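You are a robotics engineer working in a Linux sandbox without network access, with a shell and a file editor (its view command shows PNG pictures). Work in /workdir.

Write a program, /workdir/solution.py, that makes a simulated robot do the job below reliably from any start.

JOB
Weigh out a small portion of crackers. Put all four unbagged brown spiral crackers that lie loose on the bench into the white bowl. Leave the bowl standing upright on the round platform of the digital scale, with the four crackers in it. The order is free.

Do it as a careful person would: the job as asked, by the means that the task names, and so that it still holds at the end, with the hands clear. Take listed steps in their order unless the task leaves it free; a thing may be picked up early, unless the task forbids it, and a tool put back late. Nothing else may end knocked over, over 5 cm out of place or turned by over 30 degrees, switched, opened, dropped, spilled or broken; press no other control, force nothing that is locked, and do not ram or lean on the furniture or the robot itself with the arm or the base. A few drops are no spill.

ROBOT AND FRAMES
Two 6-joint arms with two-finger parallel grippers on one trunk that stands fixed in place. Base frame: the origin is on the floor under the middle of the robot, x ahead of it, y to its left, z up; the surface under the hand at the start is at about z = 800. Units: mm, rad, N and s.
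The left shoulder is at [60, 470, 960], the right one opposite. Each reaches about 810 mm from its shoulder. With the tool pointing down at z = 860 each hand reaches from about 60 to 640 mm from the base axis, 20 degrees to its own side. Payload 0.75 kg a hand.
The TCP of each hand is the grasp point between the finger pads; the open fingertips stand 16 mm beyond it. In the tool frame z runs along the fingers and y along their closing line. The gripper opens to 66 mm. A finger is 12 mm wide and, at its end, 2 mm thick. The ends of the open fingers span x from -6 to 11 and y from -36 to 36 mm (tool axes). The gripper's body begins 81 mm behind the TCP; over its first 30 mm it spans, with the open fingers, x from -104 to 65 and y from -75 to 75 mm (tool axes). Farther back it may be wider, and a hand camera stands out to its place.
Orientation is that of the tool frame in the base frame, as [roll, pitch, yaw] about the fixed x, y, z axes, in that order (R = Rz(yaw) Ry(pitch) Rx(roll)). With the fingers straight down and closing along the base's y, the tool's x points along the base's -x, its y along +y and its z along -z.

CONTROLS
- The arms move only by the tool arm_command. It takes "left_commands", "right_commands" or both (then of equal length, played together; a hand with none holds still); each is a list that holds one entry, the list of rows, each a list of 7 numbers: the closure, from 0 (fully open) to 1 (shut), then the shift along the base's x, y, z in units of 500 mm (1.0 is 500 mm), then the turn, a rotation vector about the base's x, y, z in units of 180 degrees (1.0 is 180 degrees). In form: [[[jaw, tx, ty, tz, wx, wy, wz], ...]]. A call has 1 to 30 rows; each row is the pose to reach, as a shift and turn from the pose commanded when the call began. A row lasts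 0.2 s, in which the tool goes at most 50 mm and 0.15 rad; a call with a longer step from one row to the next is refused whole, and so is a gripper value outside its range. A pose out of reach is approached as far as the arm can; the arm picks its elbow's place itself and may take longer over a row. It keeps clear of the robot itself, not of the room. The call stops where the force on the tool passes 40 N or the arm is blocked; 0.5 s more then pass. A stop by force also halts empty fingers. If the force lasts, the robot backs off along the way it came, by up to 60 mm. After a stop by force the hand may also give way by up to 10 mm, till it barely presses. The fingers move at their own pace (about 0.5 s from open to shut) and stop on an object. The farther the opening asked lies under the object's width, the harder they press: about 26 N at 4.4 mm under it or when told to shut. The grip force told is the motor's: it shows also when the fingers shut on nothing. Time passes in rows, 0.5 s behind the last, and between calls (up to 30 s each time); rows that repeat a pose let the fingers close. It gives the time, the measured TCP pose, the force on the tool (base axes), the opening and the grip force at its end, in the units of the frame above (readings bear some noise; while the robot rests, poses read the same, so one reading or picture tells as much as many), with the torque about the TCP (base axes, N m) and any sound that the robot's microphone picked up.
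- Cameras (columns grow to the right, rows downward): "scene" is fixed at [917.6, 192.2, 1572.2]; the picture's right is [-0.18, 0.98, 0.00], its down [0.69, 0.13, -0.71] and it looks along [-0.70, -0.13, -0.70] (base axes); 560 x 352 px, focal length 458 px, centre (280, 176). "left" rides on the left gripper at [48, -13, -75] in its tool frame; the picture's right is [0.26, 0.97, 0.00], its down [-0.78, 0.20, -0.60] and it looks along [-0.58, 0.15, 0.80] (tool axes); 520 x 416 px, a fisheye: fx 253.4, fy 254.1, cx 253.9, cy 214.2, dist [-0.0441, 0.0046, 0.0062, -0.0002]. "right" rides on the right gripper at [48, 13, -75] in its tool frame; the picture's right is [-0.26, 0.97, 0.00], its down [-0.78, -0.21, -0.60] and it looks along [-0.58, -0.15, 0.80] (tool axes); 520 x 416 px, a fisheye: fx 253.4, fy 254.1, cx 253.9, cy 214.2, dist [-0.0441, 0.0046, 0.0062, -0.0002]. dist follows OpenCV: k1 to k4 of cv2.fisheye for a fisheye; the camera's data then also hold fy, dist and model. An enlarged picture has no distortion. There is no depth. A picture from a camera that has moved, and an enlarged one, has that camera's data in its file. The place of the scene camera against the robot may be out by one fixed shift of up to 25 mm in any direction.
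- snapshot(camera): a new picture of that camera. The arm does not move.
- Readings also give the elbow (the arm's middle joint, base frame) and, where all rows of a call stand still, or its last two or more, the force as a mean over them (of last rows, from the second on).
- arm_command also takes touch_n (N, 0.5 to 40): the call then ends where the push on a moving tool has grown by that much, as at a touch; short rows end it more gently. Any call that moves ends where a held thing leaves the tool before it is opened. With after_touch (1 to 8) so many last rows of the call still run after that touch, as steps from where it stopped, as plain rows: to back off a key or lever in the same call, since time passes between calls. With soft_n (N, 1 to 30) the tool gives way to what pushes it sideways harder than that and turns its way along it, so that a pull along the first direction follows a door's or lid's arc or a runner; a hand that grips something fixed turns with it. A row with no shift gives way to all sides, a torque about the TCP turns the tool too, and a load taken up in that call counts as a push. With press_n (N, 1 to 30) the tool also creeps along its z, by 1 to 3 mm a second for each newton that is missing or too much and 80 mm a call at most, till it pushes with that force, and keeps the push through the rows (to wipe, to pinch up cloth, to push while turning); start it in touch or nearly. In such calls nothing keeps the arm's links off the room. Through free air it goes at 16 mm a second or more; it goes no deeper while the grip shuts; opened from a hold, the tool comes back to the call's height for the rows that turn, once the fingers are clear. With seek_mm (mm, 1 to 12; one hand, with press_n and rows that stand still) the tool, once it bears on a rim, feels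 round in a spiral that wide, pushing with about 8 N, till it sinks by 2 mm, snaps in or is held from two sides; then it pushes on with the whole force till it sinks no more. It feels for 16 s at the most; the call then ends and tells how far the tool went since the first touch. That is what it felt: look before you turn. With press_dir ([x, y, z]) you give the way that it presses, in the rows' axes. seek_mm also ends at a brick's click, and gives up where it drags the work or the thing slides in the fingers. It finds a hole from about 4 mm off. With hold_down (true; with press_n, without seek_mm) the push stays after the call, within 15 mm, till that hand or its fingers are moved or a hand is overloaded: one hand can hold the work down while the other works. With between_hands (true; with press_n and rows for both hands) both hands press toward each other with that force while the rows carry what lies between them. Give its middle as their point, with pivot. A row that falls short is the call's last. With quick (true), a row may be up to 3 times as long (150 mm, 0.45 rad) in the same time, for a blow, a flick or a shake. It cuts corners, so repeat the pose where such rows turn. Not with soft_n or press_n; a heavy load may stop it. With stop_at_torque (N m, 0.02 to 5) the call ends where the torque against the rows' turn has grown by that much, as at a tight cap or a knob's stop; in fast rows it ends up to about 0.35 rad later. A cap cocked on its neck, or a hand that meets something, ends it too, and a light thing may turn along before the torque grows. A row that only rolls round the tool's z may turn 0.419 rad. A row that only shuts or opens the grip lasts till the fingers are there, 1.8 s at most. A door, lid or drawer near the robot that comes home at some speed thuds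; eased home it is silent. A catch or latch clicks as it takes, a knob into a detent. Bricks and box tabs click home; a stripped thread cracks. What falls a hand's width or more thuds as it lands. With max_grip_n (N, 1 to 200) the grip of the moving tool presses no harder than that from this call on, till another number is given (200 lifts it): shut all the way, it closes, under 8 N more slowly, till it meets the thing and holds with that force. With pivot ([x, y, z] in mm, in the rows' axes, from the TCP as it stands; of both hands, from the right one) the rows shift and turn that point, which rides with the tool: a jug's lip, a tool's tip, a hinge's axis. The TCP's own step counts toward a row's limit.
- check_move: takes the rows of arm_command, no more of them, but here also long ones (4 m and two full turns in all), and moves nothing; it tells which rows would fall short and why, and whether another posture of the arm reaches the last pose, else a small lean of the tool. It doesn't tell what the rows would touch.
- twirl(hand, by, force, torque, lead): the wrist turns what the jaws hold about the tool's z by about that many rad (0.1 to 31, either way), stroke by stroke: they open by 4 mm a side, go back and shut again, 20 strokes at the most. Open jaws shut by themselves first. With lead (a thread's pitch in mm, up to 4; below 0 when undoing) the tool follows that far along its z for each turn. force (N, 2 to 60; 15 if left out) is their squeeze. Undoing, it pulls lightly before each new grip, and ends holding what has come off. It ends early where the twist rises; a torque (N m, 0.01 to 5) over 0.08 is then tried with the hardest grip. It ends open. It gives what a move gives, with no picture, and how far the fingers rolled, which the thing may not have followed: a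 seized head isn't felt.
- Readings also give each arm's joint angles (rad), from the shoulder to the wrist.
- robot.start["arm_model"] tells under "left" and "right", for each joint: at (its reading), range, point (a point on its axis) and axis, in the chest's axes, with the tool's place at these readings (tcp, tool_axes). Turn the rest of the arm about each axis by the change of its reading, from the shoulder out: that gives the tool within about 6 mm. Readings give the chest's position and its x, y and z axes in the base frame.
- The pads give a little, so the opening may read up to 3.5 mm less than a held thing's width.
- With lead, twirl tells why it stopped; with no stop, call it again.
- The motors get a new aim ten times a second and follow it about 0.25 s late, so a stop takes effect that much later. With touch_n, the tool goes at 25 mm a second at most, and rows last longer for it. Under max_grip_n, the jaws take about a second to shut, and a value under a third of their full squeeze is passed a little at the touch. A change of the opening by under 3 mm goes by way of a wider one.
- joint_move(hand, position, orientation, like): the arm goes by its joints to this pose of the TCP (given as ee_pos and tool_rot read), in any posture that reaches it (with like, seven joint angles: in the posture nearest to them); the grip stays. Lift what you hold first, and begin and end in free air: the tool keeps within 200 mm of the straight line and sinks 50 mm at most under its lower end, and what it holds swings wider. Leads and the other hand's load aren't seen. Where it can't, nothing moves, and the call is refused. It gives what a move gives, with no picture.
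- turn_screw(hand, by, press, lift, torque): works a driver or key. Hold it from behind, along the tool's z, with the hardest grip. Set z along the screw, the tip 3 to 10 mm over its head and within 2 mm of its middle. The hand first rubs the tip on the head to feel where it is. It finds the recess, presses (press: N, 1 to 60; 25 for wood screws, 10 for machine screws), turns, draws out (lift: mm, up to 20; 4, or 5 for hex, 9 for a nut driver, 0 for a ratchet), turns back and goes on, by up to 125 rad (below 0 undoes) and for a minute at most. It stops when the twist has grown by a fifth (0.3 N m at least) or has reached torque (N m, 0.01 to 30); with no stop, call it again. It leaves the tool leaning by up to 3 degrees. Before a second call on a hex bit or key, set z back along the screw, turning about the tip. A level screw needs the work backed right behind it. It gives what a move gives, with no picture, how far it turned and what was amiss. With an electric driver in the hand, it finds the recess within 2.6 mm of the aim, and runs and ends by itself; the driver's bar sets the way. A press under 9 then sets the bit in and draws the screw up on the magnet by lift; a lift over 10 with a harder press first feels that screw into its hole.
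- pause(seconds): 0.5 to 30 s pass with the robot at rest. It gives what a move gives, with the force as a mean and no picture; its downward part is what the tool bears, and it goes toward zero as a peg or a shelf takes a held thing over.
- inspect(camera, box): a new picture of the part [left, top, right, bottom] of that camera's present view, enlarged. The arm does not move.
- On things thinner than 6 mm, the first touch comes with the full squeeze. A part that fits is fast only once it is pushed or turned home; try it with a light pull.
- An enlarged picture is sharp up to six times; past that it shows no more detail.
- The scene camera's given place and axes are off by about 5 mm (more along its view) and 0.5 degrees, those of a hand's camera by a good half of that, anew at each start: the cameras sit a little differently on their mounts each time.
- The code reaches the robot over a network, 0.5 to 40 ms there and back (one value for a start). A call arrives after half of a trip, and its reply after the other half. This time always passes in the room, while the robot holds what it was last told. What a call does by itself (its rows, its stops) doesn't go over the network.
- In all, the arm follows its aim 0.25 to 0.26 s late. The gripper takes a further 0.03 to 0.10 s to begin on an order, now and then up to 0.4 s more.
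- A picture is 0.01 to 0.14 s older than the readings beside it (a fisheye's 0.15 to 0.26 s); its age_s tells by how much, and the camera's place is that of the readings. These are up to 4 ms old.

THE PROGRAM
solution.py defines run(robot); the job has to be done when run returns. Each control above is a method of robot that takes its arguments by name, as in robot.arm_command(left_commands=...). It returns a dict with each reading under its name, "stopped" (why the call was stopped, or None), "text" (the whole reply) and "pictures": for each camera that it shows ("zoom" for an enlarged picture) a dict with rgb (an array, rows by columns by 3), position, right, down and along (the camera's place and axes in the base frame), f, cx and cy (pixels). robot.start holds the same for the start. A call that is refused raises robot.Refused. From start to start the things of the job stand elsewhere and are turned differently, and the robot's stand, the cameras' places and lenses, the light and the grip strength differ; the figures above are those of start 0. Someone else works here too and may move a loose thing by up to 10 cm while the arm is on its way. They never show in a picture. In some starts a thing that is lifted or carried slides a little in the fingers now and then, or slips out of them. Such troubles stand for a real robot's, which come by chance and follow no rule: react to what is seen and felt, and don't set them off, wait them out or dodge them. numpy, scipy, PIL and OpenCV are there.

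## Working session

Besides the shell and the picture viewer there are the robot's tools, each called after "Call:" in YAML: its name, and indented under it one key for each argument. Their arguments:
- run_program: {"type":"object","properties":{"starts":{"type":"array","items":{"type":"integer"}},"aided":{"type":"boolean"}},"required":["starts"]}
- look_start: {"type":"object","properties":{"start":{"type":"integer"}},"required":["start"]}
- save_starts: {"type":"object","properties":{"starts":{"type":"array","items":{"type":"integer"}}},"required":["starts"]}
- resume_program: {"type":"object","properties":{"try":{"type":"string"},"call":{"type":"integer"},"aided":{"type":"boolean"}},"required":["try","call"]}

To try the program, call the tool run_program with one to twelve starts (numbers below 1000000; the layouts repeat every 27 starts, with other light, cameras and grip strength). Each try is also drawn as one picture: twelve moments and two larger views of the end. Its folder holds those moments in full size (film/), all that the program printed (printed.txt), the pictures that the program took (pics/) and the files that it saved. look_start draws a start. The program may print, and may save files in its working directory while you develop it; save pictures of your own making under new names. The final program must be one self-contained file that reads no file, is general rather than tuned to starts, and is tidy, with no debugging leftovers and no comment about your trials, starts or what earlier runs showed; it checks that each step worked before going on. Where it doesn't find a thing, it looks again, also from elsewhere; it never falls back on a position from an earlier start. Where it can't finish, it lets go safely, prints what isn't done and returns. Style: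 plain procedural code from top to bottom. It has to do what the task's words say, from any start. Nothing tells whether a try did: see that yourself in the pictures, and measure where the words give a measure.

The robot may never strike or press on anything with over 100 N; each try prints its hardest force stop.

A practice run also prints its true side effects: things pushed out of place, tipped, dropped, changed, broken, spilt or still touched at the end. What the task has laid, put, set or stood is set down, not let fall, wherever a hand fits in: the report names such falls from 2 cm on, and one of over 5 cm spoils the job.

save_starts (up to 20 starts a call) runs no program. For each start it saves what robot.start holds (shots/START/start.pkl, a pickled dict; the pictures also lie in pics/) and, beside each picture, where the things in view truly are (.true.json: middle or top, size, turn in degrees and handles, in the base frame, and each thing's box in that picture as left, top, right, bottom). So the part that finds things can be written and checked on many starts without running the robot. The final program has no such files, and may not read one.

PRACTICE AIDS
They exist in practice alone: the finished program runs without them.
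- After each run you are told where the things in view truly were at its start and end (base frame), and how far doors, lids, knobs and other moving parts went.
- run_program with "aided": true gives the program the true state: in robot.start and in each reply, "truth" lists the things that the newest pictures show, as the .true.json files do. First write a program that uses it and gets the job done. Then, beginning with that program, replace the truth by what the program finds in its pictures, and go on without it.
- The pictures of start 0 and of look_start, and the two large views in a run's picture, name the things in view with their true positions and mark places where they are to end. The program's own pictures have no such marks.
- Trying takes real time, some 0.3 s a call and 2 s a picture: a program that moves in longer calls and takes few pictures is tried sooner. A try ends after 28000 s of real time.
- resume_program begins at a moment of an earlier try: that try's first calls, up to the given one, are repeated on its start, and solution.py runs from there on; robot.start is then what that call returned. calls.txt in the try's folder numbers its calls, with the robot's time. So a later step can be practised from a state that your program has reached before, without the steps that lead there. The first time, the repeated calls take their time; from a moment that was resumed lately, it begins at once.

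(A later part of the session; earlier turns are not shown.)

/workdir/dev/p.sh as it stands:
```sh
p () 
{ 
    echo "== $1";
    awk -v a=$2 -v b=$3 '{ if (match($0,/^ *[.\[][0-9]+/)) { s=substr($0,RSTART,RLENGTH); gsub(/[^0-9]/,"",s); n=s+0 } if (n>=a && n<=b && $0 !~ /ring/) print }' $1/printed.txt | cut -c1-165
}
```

```bash
cd /workdir/runs; . ../dev/p.sh; p 011_start4 205 268 | grep -E 'TRUTH|grasp|cracker \(|\.22[1-6]|\.24[3-6]|\.26[4-7]'; p 011_start5 170 207 | grep -E 'TRUTH|grasp|cracker \(|\.18[2-7]'; p 011_start0 149 172 | grep -vE '\.1(59|6[01])'; grep -h 'grasp' 01[01]_start*/printed.txt | awk '{print $NF}' | tr '\n' ' '
```

```text
      TRUTH [('spiral', [478, 179, 842], 0), ('weighi', [476, 174, 864], 0), ('spiral', [473, 173, 852], 9), ('spiral', [485, 178, 847], 0)]
   cracker (array([459.7, 416. , 802.5]), 1743)
   grasp [459.  416.2 816. ] [-0.   0.  66.8] 0.5
   cracker (array([459.1, 414.7, 802.5]), 1834)
   cracker (array([459.6, 414.7, 802.5]), 1857)
    .221 l true [458.6 413.9 819.9] [-0.2 -0.1 66.8] lag [-0.6  0.9  9.8] [ 0.  -1.1  0.1] F [-2.4  0.8 11.8] gap 65.1 0.1
    .222 l true [458.7 413.9 819.9] [-0.2 -0.2 66.8] lag [-0.5  0.9 11.3] [-0.  -1.2  0.1] F [-3.5  0.7 13.7] gap 65.1 0.1
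    .223 l true [458.7 414.  819.9] [-0.2 -0.1 66.8] lag [-0.6  1.   6.5] [ 0.  -1.1  0.1] F [-5.6  0.8  8.7] gap 65.3 0.0
    .224 l true [459.2 413.8 819.8] [ 0.1 -0.2 66.6] lag [-0.2  0.9  6.3] [ 0.3 -1.2 -0.2] F [-1.4  0.1  5.6] gap 38.9 5.4
    .225 l true [450.9 416.7 824.7] [ 0.7  2.4 67. ] lag [ -8.5   2.8 -10.5] [0.6 1.5 0.1] F [ -0.5   0.  -10. ] gap 29.2 0.1
    .226 l true [459.7 413.9 842.8] [ 0.  -0.1 66.8] lag [-7.6  3.1 -9.8] [0.6 1.5 0.1] F [ 4.   0.1 -7.5] gap 11.1 0.0
      TRUTH [('spiral', [442, 419, 803], 0)]
   cracker (array([448.6, 417.5, 802.5]), 1690)
   grasp [449.5 416.1 816. ] [-0.   0.  32.4] 0.3
   cracker (array([448.8, 417.3, 802.5]), 1713)
   cracker (array([448.9, 416.7, 802.5]), 1730)
    .243 l true [449.8 414.2 819.1] [ 0. -0. 32.] lag [-1.3  1.6  9.2] [-0.4 -1.  -0.3] F [ 2.8 -0.   9.3] gap 65.6 0.0
    .244 l true [450.  414.2 819. ] [-0.  -0.1 32. ] lag [-1.1  1.6 10.5] [-0.5 -1.2 -0.3] F [ 2.4  0.3 12.6] gap 65.6 0.1
    .245 l true [450.  414.1 819. ] [-0.  -0.1 32. ] lag [-1.1  1.5  8.6] [-0.5 -1.2 -0.3] F [-5.4  1.4  8.9] gap 65.6 0.1
    .246 l true [450.2 412.7 817.8] [-0.2 -0.1 32.1] lag [-0.9  0.1  7.4] [-0.6 -1.1 -0.2] F [-1.  -0.7  4.9] gap 0.0 26.0
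      TRUTH [('spiral', [489, 416, 803], 0)]
   cracker (array([494. , 417. , 802.5]), 1626)
   grasp [494.4 418.2 816. ] [  0.    0.  -18.4] 0.0
   cracker (array([491.2, 418.7, 802.5]), 1683)
   cracker (array([485.3, 417. , 802.5]), 1672)
    .264 l true [485.3 419.7 818.1] [  0.2   0.3 -18.1] lag [-1.6  1.5  8.3] [-1.1  0.3  0.1] F [-1.7  0.7  8.7] gap 65.9 0.1
    .265 l true [485.5 419.7 818.1] [  0.2   0.3 -18.3] lag [-1.4  1.5  9.8] [-1.1  0.2 -0.2] F [-1.9  0.2 11.7] gap 65.9 0.1
    .266 l true [485.5 419.7 818.1] [  0.2   0.3 -18.3] lag [-1.4  1.5  6.5] [-1.1  0.2 -0.2] F [-5.7  1.6  9.2] gap 65.9 0.1
    .267 l true [483.7 411.8 817.7] [ -0.4   0.4 -18.5] lag [-3.  -6.4  6.2] [-1.7  0.4 -0.3] F [ 0.8 -2.8 10.7] gap 40.5 6.0
   cracker (array([435.3, 238.1, 802.5]), 1631)
   grasp [434. 238. 817.] [-13.4  -3.  -77.5] 1.0
   cracker (array([435. , 238.8, 802.5]), 1654)
   cracker (array([435. , 238.5, 802.5]), 1713)
    .182 l true [433.7 237.2 821.1] [-13.3  -3.  -77.8] lag [-4.3  2.3  8.9] [-0.7  1.5 -0.1] F [-8.1  4.6  7.9] gap 65.9 0.2
    .183 l true [433.7 237.2 820.9] [-13.3  -3.  -78. ] lag [-4.2  2.2 10.3] [-0.7  1.5 -0.2] F [-5.1  3.5 10.3] gap 65.9 0.1
    .184 l true [433.7 237.2 820.9] [-13.3  -3.  -78. ] lag [-4.2  2.2  7.3] [-0.7  1.6 -0.2] F [-7.2  3.5  6.5] gap 65.9 0.1
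    .185 l true [435.1 236.9 821.2] [-13.4  -3.3 -77.8] lag [-2.9  2.   7.5] [-0.8  1.2 -0.1] F [-3.1  1.7  4.1] gap 38.9 5.4
    .186 l true [429.7 239.6 826.8] [-12.4  -1.6 -77.3] lag [-8.6  4.1 -8.4] [0.  3.  0.3] F [ 5.9 -2.7 -7.3] gap 20.5 0.1
    .187 l true [435.4 236.4 841.4] [-13.2  -3.1 -77.9] lag [ -8.2   3.7 -10.1] [0.3 3.3 0.1] F [ 1.3 -2.1 -8.4] gap 0.0 1.1
      TRUTH [('spiral', [420, 237, 803], 0)]
   cracker (array([425.4, 234.8, 802.5]), 1632)
   grasp [426.1 234.9 816.8] [ -9.1   0.9 -95.8] 1.2
   cracker (array([426.7, 244.7, 802.5]), 1623)
   cracker (array([427.7, 242.8, 802.5]), 1714)
== 011_start0
    .149 l true [313.8  64.3 863.5] [-10.6  -3.6  19.1] lag [-2.5  3.1  3.9] [-0.1 -0.6  0.6] F [-1.4  4.7  3.9] gap 29.9 0.0
    .150 l true [314.5  61.3 848.2] [-10.3  -3.4  19. ] lag [-3.9  4.3  1.4] [ 0.5 -0.3  0.6] F [-7.2 11.4  1.8] gap 29.9 0.0
    .151 l true [315.1  59.  848.4] [-10.7  -3.7  19. ] lag [-3.2  2.   1.6] [ 0.1 -0.6  0.7] F [-2.2  4.7  2.9] gap 3.7 8.6
    .152 l true [315.2  58.9 848.4] [-10.7  -3.7  19. ] lag [-3.1  1.9  1.6] [ 0.1 -0.6  0.7] F [-0.8  2.6  3.6] gap 3.7 8.8
      TRUTH [('spiral', [319, 1, 811], 7), ('weighi', [320, 1, 828], 0), ('spiral', [313, -8, 807], 0), ('spiral', [317, -1, 816], 7)]
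  [153] look left err [ 0.9 -2.1 -1.3] [ 4.4 -3.7  2.2] links 147 0
[153 t=218.8] set_down left [448.7 233.5 884.4  -0.2  -0.1   0.6] 904.39
    .154 l true [314.   62.2 885.8] [-8.8 -2.8 19.2] lag [ -4.9   4.5 -17. ] [1.8 0.5 0.5] F [-1.1  0.  -9.1] gap 3.5 8.5
    .155 l true [315.9  57.8 903.5] [-10.5  -3.6  19.1] lag [ -4.2   3.3 -18. ] [2.  0.6 0.6] F [ 0.3 -1.2 -8.5] gap 3.5 8.2
    .156 l true [444.7 234.2 911.2] [-10.3  -4.8  31.2] lag [ -6.2   1.9 -10.5] [0.6 1.1 0.5] F [-4.3  0.6 -7.5] gap 2.4 5.6
[156 t=225.2] touch_down left [448.7 233.5 884.4  -0.2  -0.1   0.6]
    .157 l true [453.7 232.8 911.9] [-10.4  -7.4  31.4] lag [-1.2  1.5  2.7] [-0.  -0.5  0.4] F [ 3.6 -0.7  3.4] gap 2.4 4.8
    .158 l true [448.1 232.5 893.5] [-9.9 -6.3 31.6] lag [-1.9  0.6  4.9] [-0.3 -0.9  0.6] F [0.8 1.  6. ] gap 2.4 5.3
    .162 l true [448.4 232.3 889.1] [-9.9 -6.3 31.6] lag [-1.7  0.5  6.5] [-0.3 -1.   0.7] F [ 2.4 -0.7  7.5] gap 2.9 6.1
    .163 l true [448.7 231.9 888.8] [-9.9 -6.5 31.6] lag [-1.4  0.2  7.7] [-0.3 -1.2  0.6] F [-1.3  1.   8.6] gap 2.9 6.2
    .164 l true [449.3 231.3 888.5] [-10.1  -6.6  31.6] lag [-0.7 -0.4  8.9] [-0.5 -1.3  0.7] F [1.2 0.3 9.9] gap 2.9 5.8
    .165 l true [449.7 231.4 887.9] [-10.2  -6.7  31.6] lag [-0.4 -0.3  9.8] [-0.5 -1.4  0.6] F [ 1.2 -0.1 10.6] gap 3.1 6.5
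    .166 l true [449.2 231.6 887.7] [-10.1  -6.5  31.6] lag [-0.8 -0.1  5.5] [-0.4 -1.2  0.6] F [-0.4  0.   4.1] gap 3.1 7.2
[166 t=237.4] let_go left 22
    .167 l true [448.4 231.9 887.2] [-10.   -6.4  31.3] lag [-1.6  0.2  5. ] [-0.3 -1.1  0.4] F [-0.  -0.1  3.5] gap 25.1 0.1
    .168 l true [433.  250.5 971.6] [-8.8 -5.3 32.1] lag [ -4.   -0.2 -13.4] [0.9 1.3 0.3] F [ 0.2 -1.5 -8.6] gap 25.1 0.1
    .169 l true [433.5 251.1 972.7] [-9.  -5.4 32.2] lag [ -3.5   0.4 -12.4] [0.7 1.3 0.5] F [ 3.4 -2.3 -5.7] gap 65.8 0.1
[169 t=242.6] check_bowl left
    .170 l true [ 478.5  168.1 1034.6] [-0.4 -1.2 23.7] lag [-3.   1.3  0.3] [-0.2 -0.3  0.7] F [-19.7  14.  -10. ] gap 65.8 0.0
      TRUTH [('spiral', [468, 171, 847], 7), ('weighi', [469, 171, 864], 0), ('spiral', [464, 161, 842], 0), ('spiral', [467, 169, 852], 7)]
  [171] look left err [ 1.3 -2.7  0.1] [ 2.  -0.3  4.2] links 170 3
   things bowl [470.7 171.9 836. ] plat [482.3 167.3 836. ] loose [410.3 402.4 802.5] [1563]
   brown 2100
   option [410.3 402.4 802.5] [470.7 171.9 836. ] 2.6 left
   option [410.3 402.4 802.5] [470.7 171.9 836. ] 2.6 left
[171 t=244.2] pick_cracker left [410.3 402.4 802.5]
    .172 l true [407.5 402.5 973.5] [ 1.   2.3 45.7] lag [-3.1 -2.3 -3. ] [0.1 0.9 0.3] F [14.  -4.4  1.7] gap 65.8 0.1
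0.3 0.5 0.0 0.3 0.0 2.3 0.3 0.0 0.7 0.7 1.1 0.8 0.1 4.6 5.0 6.0 8.1 8.8 8.2 0.1 0.5 0.3 0.9 0.1 0.4 0.0 0.9 0.4 0.0 0.7 1.0 1.7 1.3 0.9 0.1 0.1 1.6 0.8 1.4 0.1 0.5 0.3 0.0 14.6 0.1 0.3 0.3 1.0 1.2 0.2 7.4 3.6 0.0 3.5 0.4 1.3 0.1 0.0 inf inf inf inf 22.2 12.7 0.6 
```

```bash
cd /workdir/dev; ls; cat build.sh; cat p1_head.py p2_vision.py
```

```text
ba.pkl
ba.py
bowlprof.py
build.sh
common.py
core.py
ds.py
fing.py
jm.py
mont.py
p.sh
p1_head.py
p2_vision.py
p3_pose.py
p4_motion.py
p5_job.py
p9_dev.py
pic.py
pnp.py
rep.py
sb.sh
t2.py
t_fp.py
t_held.py
t_plan.py
t_vis.py
tex.py
cd /workdir/dev; cat p1_head.py p2_vision.py p3_pose.py p4_motion.py p5_job.py > core.py
if [ "$1" = final ]; then cp core.py ../solution.py; else cat core.py $2 p9_dev.py > ../solution.py; fi
python3 -m py_compile ../solution.py
"""Puts the four loose spiral crackers into the white bowl and stands the bowl on the scale.

Lengths are in mm and angles in rad, in the base frame. A pose is [x, y, z, lean_x, lean_y, yaw]:
the tool points down, is turned by yaw about the vertical and is then leant by that rotation vector.
The dict w holds the robot, its latest readings and all that has been seen.
"""
import cv2
import numpy as np
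from scipy import ndimage, signal, sparse
from scipy.spatial.transform import Rotation

# The things.
BENCH = 800.0
CRACKERS = 4
CRACKER_HEIGHT = 5.0
BOWL_RADIUS, BOWL_HEIGHT, BOWL_FLOOR = 67.5, 57.0, 6.0
BOWL_WALL = ([3, 12, 25, 40, 57], [42, 52, 60, 65, 68])  # heights, outer radii
PINCH_HEIGHT, WALL_SLOPE, RIM_GAP = 35.0, 0.2, 30.0  # how the fingers take the bowl's wall
PLATFORM_RADIUS, PLATFORM_TOP, SCALE_TOP = 58.5, BENCH + 36, BENCH + 29
CENTRED = 13.0  # within this of the platform's middle, the bowl's whole foot is on it
SCALE_KEYS = np.array([[100.0, 19.0], [100.0, 42.0]])  # red, blue; from the platform's middle
JAR_RADIUS, LID_RADIUS, LID_LEVEL = 88.0, 130.0, BENCH + 172

# The robot.
SIDE = {"left": 1, "right": -1}
OTHER = {"left": "right", "right": "left"}
SHOULDER = {hand: np.array([60.0, 470.0 * side, 960.0]) for hand, side in SIDE.items()}
LINK, WRIST, REACH = 303.0, 200.0, 588.0
TIP, OPEN = 16.0, 66.0
LIGHT_GRIP, FULL_GRIP = 7, 200  # N; with the light grip the fingers also shut slowly
DOWN = Rotation.from_euler("xyz", [np.pi, 0, np.pi])
HIGH = BENCH + 265  # at this height the fingers pass over everything
WORK_AREA = ((120, -780), (720, 780))


# ---------------------------------------------------------------- pictures

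def camera_axes(pic):
    return np.column_stack([pic["right"], pic["down"], pic["along"]])


def fisheye_gain(pic, angle):
    return 1 + sum(k * angle ** (2 * i + 2) for i, k in enumerate(pic["dist"]))


def project(pic, points):
    """Pixel indices (column, row) of points."""
    q = (np.asarray(points, float) - pic["position"]) @ camera_axes(pic)
    if pic.get("model") == "fisheye":
        off = np.hypot(q[..., 0], q[..., 1]) + 1e-9
        angle = np.minimum(np.arctan2(off, q[..., 2]), 2.0)
        gain = angle * fisheye_gain(pic, angle) / off
    else:
        gain = 1 / np.maximum(q[..., 2], 1.0)
    focal = np.array([pic["f"], pic.get("fy", pic["f"])])
    return q[..., :2] * gain[..., None] * focal + [pic["cx"] - 0.5, pic["cy"] - 0.5]


def fisheye_rays(pic, pixels):
    xy = (pixels - [pic["cx"] - 0.5, pic["cy"] - 0.5]) / [pic["f"], pic["fy"]]
    off = np.linalg.norm(xy, axis=1) + 1e-9
    angle = off
    for _ in range(6):
        angle = off / fisheye_gain(pic, angle)
    return np.column_stack([xy * (np.sin(angle) / off)[:, None], np.cos(angle)]) @ camera_axes(pic).T


def at_level(eye, points, z):
    """Where the lines of sight from eye through points meet the level z."""
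    ray = points - eye
    return eye + ray * ((z - eye[..., 2:]) / ray[..., 2:])


def disc(radius):
    return cv2.getStructuringElement(cv2.MORPH_ELLIPSE, (2 * int(radius) + 1,) * 2)


def top_view(pic, z, step, area=WORK_AREA):
    """The picture laid on the level z: its colours, where it shows anything, and each cell's place."""
    x, y = (np.arange(low, high, step) for low, high in zip(*area))
    places = np.stack(np.broadcast_arrays(x[:, None], y[None, :], float(z)), -1)
    pixels = project(pic, places).astype(np.float32)
    clear = pic.get("clear", np.ones(pic["rgb"].shape[:2], np.uint8))
    seen = cv2.remap(clear, pixels, None, cv2.INTER_NEAREST) > 0
    eye = pic["position"]
    seen &= np.hypot(x[:, None] - eye[0], y[None, :] - eye[1]) < 3 * (eye[2] - z)
    colours = cv2.remap(pic["rgb"].astype(np.float32), pixels, None, cv2.INTER_LINEAR,
                        borderMode=cv2.BORDER_REPLICATE)
    return colours / bench_white(pic), seen, places


def bench_white(pic):
    """The colour of the pale surfaces that fill the brighter part of a picture."""
    colours = pic["rgb"][::4, ::4].reshape(-1, 3).astype(np.float32)
    light = colours.min(1)
    return np.maximum(np.median(colours[light >= np.percentile(light, 75)], axis=0), 1)


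def find_crackers(pic):
    """Dark, cracker-sized patches with tan stripes on a pale ground, as if they lay on the bench."""
    colours, seen, places = top_view(pic, BENCH + CRACKER_HEIGHT / 2, 1.0)
    colours = cv2.GaussianBlur(colours, (0, 0), 0.6)
    grey = colours[..., 1:].mean(2)
    plain = cv2.morphologyEx(grey, cv2.MORPH_OPEN, disc(3))
    shade = cv2.morphologyEx(plain, cv2.MORPH_CLOSE, disc(4))
    found = []
    for level in (0.45, 0.35, 0.55, 0.26):
        dark = ndimage.binary_fill_holes((shade < level) & seen)
        count, labels, stats, _ = cv2.connectedComponentsWithStats(dark.astype(np.uint8))
        for label in range(1, count):
            left, top, width, height, area = stats[label]
            border = min(left, top, dark.shape[1] - left - width, dark.shape[0] - top - height)
            if not 700 < area < 4800 or border < 8:
                continue
            box = np.s_[top - 8:top + height + 8, left - 8:left + width + 8]
            patch = labels[box] == label
            core = ndimage.distance_transform_edt(patch) > 4
            beyond = ndimage.distance_transform_edt(~patch)
            if core.sum() < 0.45 * area or not seen[box][beyond < 2].all():
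                continue
            red, green, blue = colours[box][core].mean(0)
            brown = red > 1.15 * blue and max(0.6 * red, 0.95 * blue) < green < 0.96 * red
            one_hue = np.std(np.diff(colours[box][core], axis=1), axis=0).max() < 0.07
            striped = (grey[box] - plain[box])[core].mean() > 0.012
            ground = np.percentile(colours[box][(beyond > 3) & (beyond < 8)].min(1), 40)
            if not (brown and one_hue and striped) or np.median(plain[box][core]) > 0.55 * ground:
                continue
            for points in split_patch(places[box][patch]):
                middle = points.mean(0)
                if all(np.linalg.norm(middle - other["middle"]) > 22 for other in found):
                    found.append({"middle": middle, "points": points, "whole": 1300 < area < 2350})
    return found


def split_patch(points):
    """One cracker's points, or those of two that touch; none if the shape fits neither."""
    offsets = points[:, :2] - points[:, :2].mean(0)
    spread, axes = np.linalg.eigh(np.cov(offsets.T))
    width, length = 4 * np.sqrt(spread)
    if not 22 < width < 66 or length > 135:
        return []
    if length < 74 and len(points) < 2800:
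        return [points]
    side = offsets @ axes[:, 1] > 0
    return [points[side], points[~side]]


def find_ring(pic, radius, z, near=None, within=0.0, avoid=None):
    """The best level circle with a white inside: the share of it that shows as an edge, and its middle."""
    step = 2.0
    area = WORK_AREA if near is None else (near[:2] - within - radius - 8, near[:2] + within + radius + 8)
    colours, seen, places = top_view(pic, z, step, area)
    smooth = np.log(cv2.GaussianBlur(colours, (0, 0), 0.6) + 0.05)
    light = smooth.mean(2)
    tint = 3 * cv2.GaussianBlur(smooth[..., 1] - smooth[..., 2], (0, 0), 0.8)
    slopes = [gx + 1j * gy for gx, gy in (np.gradient(light), np.gradient(tint))]
    edges = seen * sum(g * g for g in slopes) / (sum(abs(g) ** 2 for g in slopes) + 0.012 ** 2)
    red, green, blue = np.moveaxis(colours, 2, 0)
    white = seen & (blue > 0.45) & (colours.min(2) > 0.72 * colours.max(2)) & (red > 0.96 * blue)
    span = np.arange(-int(radius / step) - 3, int(radius / step) + 4) * step
    offset = span[:, None] + 1j * span[None, :]
    ring = np.exp(-0.5 * ((abs(offset) - radius) / 1.3) ** 2)
    band = (abs(offset) < radius - 3) & (abs(offset) > radius - 14)
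    score = sum(signal.fftconvolve(abs(edges) * np.exp(1j * k * np.angle(edges)),
                                   ring * np.exp(-2j * k * np.angle(offset)), "same").real
                for k in (1, 3)) / (2 * ring.sum())
    score /= np.maximum(signal.fftconvolve(seen, ring / ring.sum(), "same"), 0.7)
    score[signal.fftconvolve(white - 0.7 * seen, band, "same") <= 0] = 0
    if near is not None:
        score[np.linalg.norm(places[..., :2] - near[:2], axis=2) > within] = 0
    if avoid is not None:
        score[np.linalg.norm(places[..., :2] - avoid[:2], axis=2) < 90] = 0
    row, column = np.unravel_index(score.argmax(), score.shape)
    peak = np.s_[max(row - 1, 0):row + 2, max(column - 1, 0):column + 2]
    weights = np.maximum(score[peak] - 0.7 * score.max(), 1e-9)
    return score.max(), np.average(places[peak].reshape(-1, 3), axis=0, weights=weights.ravel())


def find_red_key(pic, platform):
    """How red the reddest key-sized spot round the platform is, and the way to the scale's panel."""
    colours, seen, places = top_view(pic, SCALE_TOP, 2.0, (platform[:2] - 130, platform[:2] + 130))
    offset = places[..., :2] - platform[:2]
    around = abs(np.linalg.norm(offset, axis=2) - np.linalg.norm(SCALE_KEYS[0])) < 9
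    red = cv2.blur((colours[..., 0] - colours[..., 1]) * seen, (7, 7)) * around
    x, y = offset[np.unravel_index(red.argmax(), red.shape)]
    return red.max(), np.arctan2(y, x) - np.arctan2(SCALE_KEYS[0, 1], SCALE_KEYS[0, 0])


def find_jar(pics):
    """The middle of the wide yellow lid on the tall jar, by the votes of all pictures, or None."""
    step, votes = 5.0, 0
    for pic in pics:
        colours, seen, places = top_view(pic, LID_LEVEL, step)
        red, green, blue = np.moveaxis(colours, 2, 0)
        yellow = (blue < 0.6 * green) & (red > 0.8 * green) & (green > 0.75 * red)
        votes = votes + (seen & (colours.max(2) > 0.35)) * np.where(yellow, 1.0, -1.0)
    lid = disc(LID_RADIUS / step)
    score = signal.fftconvolve(votes, lid / lid.sum(), "same")
    return places[score > 0.97 * score.max()].mean(0) if score.max() > 0.15 else None
```

```bash
cd /workdir/dev; cat p3_pose.py p4_motion.py
```

```text
# ---------------------------------------------------------------- poses

def wrap(angle):
    return (angle + np.pi) % (2 * np.pi) - np.pi


def direction(angle):
    return np.stack([np.cos(angle), np.sin(angle), np.zeros_like(angle)], -1)


def apart(a, b):
    """Distance as seen from above."""
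    return np.linalg.norm(a[..., :2] - b[..., :2], axis=-1)


def bearing(hand, point):
    return np.arctan2(point[..., 1] - SHOULDER[hand][1], point[..., 0] - SHOULDER[hand][0])


def rotation(pose):
    return (Rotation.from_rotvec(pose[..., 3:] * [1, 1, 0])
            * Rotation.from_rotvec(pose[..., 3:] * [0, 0, 1]) * DOWN)


def as_pose(hand, position, turn):
    axis = np.cross([0, 0, -1], turn.apply([0, 0, 1]))
    sine = np.clip(np.linalg.norm(axis), 1e-9, 1)
    lean = axis * np.arcsin(sine) / sine
    yaw = (Rotation.from_rotvec(-lean) * turn * DOWN.inv()).as_rotvec()[2]
    ahead = bearing(hand, position)
    return np.r_[position, lean[:2], ahead + wrap(yaw - ahead)]


def shifted(pose, shift):
    pose = pose.copy()
    pose[..., :3] += shift
    return pose


def backed(pose, distance):
    """The pose drawn back along the fingers."""
    return shifted(pose, rotation(pose).apply([0, 0, -distance]))


def tip_poses(points, yaws, leans, towards):
    """Poses with the fingertips at the points, the fingers leaning so far towards these bearings."""
    poses = np.zeros((len(yaws), 6))
    poses[:, :3] = points
    poses[:, 3:] = np.column_stack([leans * np.sin(towards), -leans * np.cos(towards), yaws])
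    return backed(poses, TIP)


def combinations(*values):
    return [grid.ravel() for grid in np.meshgrid(*values)]


# ---------------------------------------------------------------- where the hands truly are
# The readings are off by some degrees and millimetres. Each hand picture has an unknown error (turn
# about the TCP, shift); the errors are fitted so that the pictures agree with each other and with the
# bench, under the belief that similar postures have similar errors.

def read_pose(w, hand):
    turn = Rotation.from_euler("xyz", w["read"][hand + "_tool_rot"])
    return as_pose(hand, np.array(w["read"][hand + "_ee_pos"], float), turn)


def posture(w, hand):
    """The joint angles, and how errors of the joints, of the whole hand and of its camera move the view."""
    model, angles = w["robot"].start["arm_model"][hand], np.array(w["read"][hand + "_joint angles"])
    turn, origin, points, axes = np.eye(3), np.array(w["read"]["chest position"], float), [], []
    for axis, point, change in zip(np.array(model["axis"]), np.array(model["point"]), angles - model["at"]):
        if axis.any():
            points.append(origin + turn @ point)
            axes.append(turn @ axis)
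            joint = Rotation.from_rotvec(axis * change).as_matrix()
            origin, turn = origin + turn @ (point - joint @ point), turn @ joint
    pose = read_pose(w, hand)
    joints = np.hstack([axes, np.cross(axes, pose[:3] - points)]).T
    effects = np.hstack([joints, np.eye(6), np.kron(np.eye(2), rotation(pose).as_matrix())])
    return {"side": SIDE[hand], "angles": angles, "effects": effects, "tcp": pose[:3], "order": w["looks"]}


def error_covariance(first, second, with_mount=True):
    def pair(key):
        return np.array([p[key] for p in first])[:, None] - np.array([p[key] for p in second])[None]

    def variances(joints, turn, shift, mount_turn=0.0, mount_shift=0.0):
        rest = np.repeat([np.radians(turn), shift, np.radians(mount_turn), mount_shift], 3)
        return np.r_[np.radians(joints), rest] ** 2

    unlike = (pair("angles") ** 2).sum(2, keepdims=True)
    fixed = variances([1.5, 0.7, 1.0, 3.0, 2.5, 1.5], 0.8, 1.5, 0.3 * with_mount, 2.0 * with_mount)
    slow = variances([0.2, 0.2, 0.2, 0.6, 0.6, 0.4], 0.7, 1.0) * np.exp(-unlike / 2)
    play = variances([0.1, 0.07, 0.07, 0.3, 0.2, 0.2], 0.3, 0.5) * np.exp(-unlike / 0.2)
    total = (fixed + slow + play * 0.7 ** abs(pair("order"))[..., None]) * (pair("side") == 0)[..., None]
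    blocks = np.einsum("aik,abk,bjk->aibj", [p["effects"] for p in first], total,
                       [p["effects"] for p in second], optimize=True)
    return blocks.reshape(6 * len(first), 6 * len(second))


def pose_error(w, hand, with_mount):
    if not w["views"]:
        return np.zeros(6)
    return error_covariance([posture(w, hand)], w["views"], with_mount) @ w["weights"]


def true_pose(w, hand):
    pose, error = read_pose(w, hand), pose_error(w, hand, False)
    return as_pose(hand, pose[:3] + error[3:], Rotation.from_rotvec(error[:3]) * rotation(pose))


def corrected(pic, error):
    """The picture with its camera moved from where it was read by this error."""
    read, turn = pic["as_read"], Rotation.from_rotvec(error[:3]).as_matrix()
    return dict(pic, position=pic["tcp"] + error[3:] + turn @ (read["position"] - pic["tcp"]),
                **{name: turn @ read[name] for name in ("right", "down", "along")})


def add_view(w, hand, pic):
    """Links a picture to earlier ones by shared features and by the crackers on the bench."""
    mask = cv2.erode(pic["clear"], disc(4))
    keys, codes = cv2.SIFT_create(600, contrastThreshold=0.02).detectAndCompute(
        cv2.cvtColor(pic["rgb"], cv2.COLOR_RGB2GRAY), mask)
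    if len(keys) < 10:
        return
    error = pose_error(w, hand, True)
    guess = corrected(pic, error)
    marks = [c["middle"] for c in loose_crackers(w, guess) if c["whole"] and c["middle"][2] < BENCH + 5]
    to_read = camera_axes(pic) @ camera_axes(guess).T
    view = dict(posture(w, hand), eye=pic["position"], along=pic["along"], codes=codes,
                rays=fisheye_rays(pic, np.array([key.pt for key in keys]) - 0.25),
                marks=[(mark, to_read @ (mark - guess["position"])) for mark in marks])
    views, new = w["views"], len(w["views"])
    unlike = [np.linalg.norm(v["eye"] - view["eye"]) + 150 * np.linalg.norm(v["along"] - view["along"])
              for v in views]
    for old in np.argsort(unlike)[:8]:
        if np.linalg.norm(views[old]["eye"] - view["eye"]) > 20:
            for best, next_best in cv2.BFMatcher().knnMatch(views[old]["codes"], codes, k=2):
                if best.distance < 0.7 * next_best.distance:
                    w["features"].append([old, new, *views[old]["rays"][best.queryIdx], *view["rays"][best.trainIdx]])
        w["marks"] += [[old, new, *old_ray, *ray] for old_mark, old_ray in views[old]["marks"]
                       for mark, ray in view["marks"] if apart(old_mark, mark) < 30]
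    pic["view"] = new
    w["errors"] = np.vstack([w["errors"], error])
    views.append(view)
    fit_errors(w)


def feature_misfit(eyes, rays):
    """By how many pixels two lines of sight miss each other."""
    normals = [np.cross(eyes[1] - eyes[0], ray) for ray in rays]
    size = np.sqrt(sum((n ** 2).sum(1, keepdims=True) for n in normals)) + 1e-9
    return 250 * (normals[0] * rays[1]).sum(1, keepdims=True) / size


def mark_misfit(eyes, rays):
    """How far apart two lines of sight to one cracker meet the bench, against what is to be expected."""
    hits = [at_level(eye, eye + ray, BENCH + CRACKER_HEIGHT / 2) for eye, ray in zip(eyes, rays)]
    slant = sum(np.linalg.norm(ray, axis=1, keepdims=True) / abs(ray[:, 2:]) for ray in rays)
    return (hits[0] - hits[1])[:, :2] / (0.7 * slant)


def fit_errors(w):
    views, errors = w["views"], w["errors"]
    tcps, eyes = (np.array([view[key] for view in views]) for key in ("tcp", "eye"))
    unit = np.array([0.004] * 3 + [1.0] * 3)
    belief = np.linalg.inv(error_covariance(views, views) + np.diag(np.tile((0.15 * unit) ** 2, len(views))))
    prior = belief.copy()
    for first in np.unique([view["side"] for view in views], return_index=True)[1]:
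        prior[6 * first + 3:6 * first + 6, 6 * first + 3:6 * first + 6] += np.eye(3) / 4.5 ** 2

    def misfits(misfit, links, nudge):
        ends = [links[:, k].astype(int) for k in (0, 1)]
        moved = [errors + nudge[:6], errors + nudge[6:]]
        turns = [Rotation.from_rotvec(error[:, :3]) for error in moved]
        return misfit([(tcps + moved[k][:, 3:] + turns[k].apply(eyes - tcps))[ends[k]] for k in (0, 1)],
                      [np.einsum("nij,nj->ni", turns[k].as_matrix()[ends[k]], links[:, 2 + 3 * k:5 + 3 * k])
                       for k in (0, 1)])

    kinds = [(misfit, np.array(w[key])) for misfit, key in ((feature_misfit, "features"), (mark_misfit, "marks"))
             if w[key]]
    for tolerance in (10, 5, 2.5, 1.5, 1.2, 1.2):
        matrix, vector = prior.copy(), prior @ errors.ravel()
        for misfit, links in kinds:
            miss = misfits(misfit, links, np.zeros(12))
            slopes = np.stack([(misfits(misfit, links, nudge) - miss) / nudge.sum()
                               for nudge in np.diag(np.tile(0.01 * unit, 2))], -1)
            trust = 1.2 / tolerance / (1 + (miss ** 2).sum(1, keepdims=True) / (2 * tolerance ** 2))
            columns = (6 * links[:, :2, None].astype(int) + np.arange(6)).reshape(-1, 1, 12)
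            system = sparse.csr_matrix(((slopes * trust[..., None]).ravel(),
                                        np.broadcast_to(columns, slopes.shape).ravel(),
                                        12 * np.arange(miss.size + 1)), shape=(miss.size, errors.size))
            matrix += (system.T @ system).toarray()
            vector += system.T @ (miss * trust).ravel()
        errors -= np.linalg.solve(matrix, vector).reshape(-1, 6)
    w["weights"] = belief @ errors.ravel()


# ---------------------------------------------------------------- room and reach

def finger_points(gap, side):
    """Points on the edges of one finger, in the tool frame."""
    return np.array([[x, side * (gap / 2 + out), z] for z in np.linspace(TIP, -81, 13)
                     for grown in [min((TIP - z) / 58, 1)]
                     for x in (-6 - 11 * grown, 0, 7 + 19 * grown) for out in (0, 3 + 22 * grown)])


def wrist_and_elbow(hand, poses):
    wrist = backed(poses, WRIST)[:, :3]
    span = wrist - SHOULDER[hand]
    length = np.linalg.norm(span, axis=1)
    rise = np.arcsin(span[:, 2] / length) + np.arccos(np.minimum(length / (2 * LINK), 1))
    upper = direction(bearing(hand, wrist)) * np.cos(rise)[:, None] + np.outer(np.sin(rise), [0, 0, 1])
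    return wrist, SHOULDER[hand] + LINK * upper


def reachable(hand, poses):
    wrist, elbow = wrist_and_elbow(hand, poses)
    straight = ((wrist - elbow) * (poses[:, :3] - wrist)).sum(1) / (LINK * WRIST)
    return ((np.linalg.norm(wrist - SHOULDER[hand], axis=1) < REACH) & (apart(wrist, SHOULDER[hand]) > 165)
            & (straight < 0.9) & (abs(poses[:, 5] - bearing(hand, wrist)) < 2.3))


def raised(hand, pose, z):
    """The pose lifted to z, and drawn in as far as the arm's length asks."""
    pose = shifted(pose, [0, 0, max(z - pose[2], 0)])
    wrist = backed(pose, WRIST)[:3]
    limit = np.sqrt(REACH ** 2 - (wrist[2] - SHOULDER[hand][2]) ** 2)
    return shifted(pose, -direction(bearing(hand, wrist)) * max(apart(wrist, SHOULDER[hand]) - limit, 0))


def outside(*excesses):
    """Signed distance to a shape, from how far a point lies beyond each of its bounds."""
    excess = np.stack(np.broadcast_arrays(*excesses))
    return np.linalg.norm(np.maximum(excess, 0), axis=0) + np.minimum(excess.max(0), 0)


def on_scale(w, points):
    """Points in the scale's own axes: from the platform's middle towards the panel, and across."""
    return (points - w["platform"]) @ direction(w["panel"] + np.array([0, np.pi / 2])).T


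def beside_scale(w, points):
    local = on_scale(w, points)
    return outside(abs(local[..., 0] - 30) - 85, abs(local[..., 1]) - 52) - 10


def room(w, hand, poses, gap, bowl="solid", crackers=()):
    """For each pose, the least distance from hand and forearm to the things, less a margin for each."""
    body = ([[x, y, -93, 16] for x in (-17, 17) for y in np.linspace(-62, 62, 7)]
            + [[-77, 0, -112, 36], [48, -13 * SIDE[hand], -82, 17]] + [[0, 0, z, 42] for z in (-135, -165, -200)])
    fingers = np.vstack([finger_points(gap, side) for side in (1, -1)])
    local = np.vstack([fingers, np.array(body)[:, :3]])
    wrist, elbow = wrist_and_elbow(hand, poses)
    forearm = wrist[:, None] + np.linspace(0.15, 1, 6)[:, None] * (elbow - wrist)[:, None]
    points = np.einsum("nij,kj->nki", rotation(poses).as_matrix(), local) + poses[:, None, :3]
    points = np.concatenate([points, forearm], 1)
    radii = np.r_[np.zeros(len(fingers)), np.array(body)[:, 3], np.full(6, 40)]
    z = points[..., 2]
    gaps = [np.full(z.shape, 200.0)]
    if w["jar"] is not None:
        out = apart(points, w["jar"])
        gaps += [outside(out - LID_RADIUS, abs(z - LID_LEVEL - 5) - 20) - 18,
                 outside(out - JAR_RADIUS, z - LID_LEVEL) - 8]
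    if w["platform"] is not None:
        gaps += [outside(beside_scale(w, points) - 2, z - SCALE_TOP),
                 outside(apart(points, w["platform"]) - PLATFORM_RADIUS - 2, z - PLATFORM_TOP)]
        gaps += [outside(apart(on_scale(w, points), key) - 16, z - SCALE_TOP - 12) for key in SCALE_KEYS]
    if w["bowl"] is not None and bowl != "held":
        out = apart(points, w["bowl"]) - np.interp(z - w["bowl"][2], *BOWL_WALL)
        gaps.append(outside(out if bowl == "solid" else abs(out + 1.5) - 1.5, z - w["bowl"][2] - BOWL_HEIGHT) - 4)
    gaps += [outside(apart(points, middle) - 27, z - middle[2] - 15) for middle in crackers]
    return (np.min(gaps, axis=0) - radii).min(1)


def pose_costs(w, hand, poses, backs, gap, **things):
    """How cramped each pose and the way to it along the fingers is; infinite where it can't be done."""
    usable = np.all([reachable(hand, backed(poses, back)) for back in backs], axis=0)
    costs = np.full(len(poses), np.inf)
    if usable.any():
        least = np.min([room(w, hand, backed(poses[usable], back), gap, **things) for back in backs], axis=0)
        costs[usable] = np.where(least > -3, (np.maximum(12 - least, 0) / 4) ** 2, np.inf)
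    return costs + 0.3 * (poses[:, 5] - bearing(hand, poses)) ** 2


# ---------------------------------------------------------------- moving

def send(w, hand, poses, **options):
    """Plays poses as rows. Raises RuntimeError if the call is stopped."""
    w["active"], start = hand, w["aim"][hand]
    rows = np.column_stack([np.full(len(poses), 1 - w["gap"][hand] / OPEN), (poses[:, :3] - start[:3]) / 500,
                            (rotation(poses) * rotation(start).inv()).as_rotvec() / np.pi])
    w["read"] = w["robot"].arm_command(**{hand + "_commands": [rows.tolist()]}, **options)
    if w["read"]["stopped"]:
        w["aim"][hand] = read_pose(w, hand)
        raise RuntimeError(w["read"]["stopped"])
    w["aim"][hand] = poses[-1]


def drive(w, hand, change, stride):
    """Changes the commanded pose, easing in and out, by about stride mm a row."""
    count = int(np.ceil(max(np.linalg.norm(change[:3]) / stride,
                            (np.linalg.norm(change[3:5]) + abs(change[5])) / 0.1, 1)))
    share = np.arange(1, count + 1) / count
    share = np.r_[share - 0.4 * np.sin(2 * np.pi * share) / (2 * np.pi), 1]
    poses = w["aim"][hand] + np.outer(share, change)
    for first in range(0, len(poses), 20):
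        send(w, hand, poses[first:first + 20])


def move(w, hand, goal, stride=32.0):
    """Goes to a pose, to within the joints' lag."""
    drive(w, hand, goal + read_pose(w, hand) - true_pose(w, hand) - w["aim"][hand], stride)


def home_in(w, hand, goal, stride=12.0):
    """Goes by what is still missing, which takes the lag out once the joints keep their direction."""
    drive(w, hand, goal - true_pose(w, hand), stride)


def rise(w, hand, z, stride):
    """Lifts the hand till it truly is at this height."""
    goal = raised(hand, true_pose(w, hand), z)
    for _ in range(4):
        if true_pose(w, hand)[2] < z - 4:
            home_in(w, hand, goal, stride)


def travel(w, hand, goal, stride=32.0):
    """Goes to a pose by the lowest route that has room."""
    here = true_pose(w, hand)
    routes = [[goal]]
    for z in np.linspace(max(here[2], goal[2]), max(here[2], goal[2], HIGH), 4):
        up, over = raised(hand, here, z), raised(hand, goal, z)
        middle = (up[:3] + over[:3]) / 2
        turning = [raised(hand, np.r_[middle, end[3:]], z) for end in (up, over)]
        routes += [[up, over, goal], [up, *turning, over, goal]]
    gap = w["read"][hand + "_finger_gap"]
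    enough = min(room(w, hand, np.array([here, goal]), gap).min() - 1, 15)
    least = [room(w, hand, np.vstack([np.linspace(a, b, 20) for a, b in zip([here] + route, route)]), gap).min()
             for route in routes]
    for pose in routes[np.argmax(np.minimum(least, enough))]:
        if not np.allclose(pose, here, rtol=0, atol=[3, 3, 3, 0.02, 0.02, 0.02]):
            move(w, hand, pose, stride)
            here = pose


def set_gap(w, hand, gap, **options):
    w["gap"][hand] = min(gap, OPEN)
    send(w, hand, np.tile(w["aim"][hand], (3, 1)), **options)
    return w["read"][hand + "_finger_gap"]


def touch_down(w, hand, goal):
    """Sinks on to a pose till the hand stops following, then takes the load off; says whether it was borne."""
    for height in (14, 7):
        home_in(w, hand, shifted(goal, [0, 0, height]), 5.0)
    lags, frictions = [read_pose(w, hand)[2] - w["aim"][hand][2]], []
    while true_pose(w, hand)[2] > goal[2] - 14 and len(lags) < 45:
        send(w, hand, np.tile(shifted(w["aim"][hand], [0, 0, -1.5]), (3, 1)))
        lags.append(read_pose(w, hand)[2] - w["aim"][hand][2])
        force = w["read"].get(hand + "_mean force", w["read"][hand + "_wrist_force"])[2]
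        friction = max(np.median(frictions), 5.5) if frictions else 8.5
        if lags[-1] - min(lags[-4:]) > 1.2 and force > friction + 3.5:
            send(w, hand, np.tile(shifted(w["aim"][hand], [0, 0, lags[-1] - min(lags[-6:])]), (3, 1)))
            return True
        if lags[-1] - lags[-2] < 0.4:
            frictions.append(force)
    return False


def park(w, hand):
    rest = np.array([250, 420 * SIDE[hand], HIGH + 15, 0, 0, -0.2 * SIDE[hand]])
    if np.linalg.norm((true_pose(w, hand) - rest)[:3]) > 40:
        travel(w, hand, rest)
```

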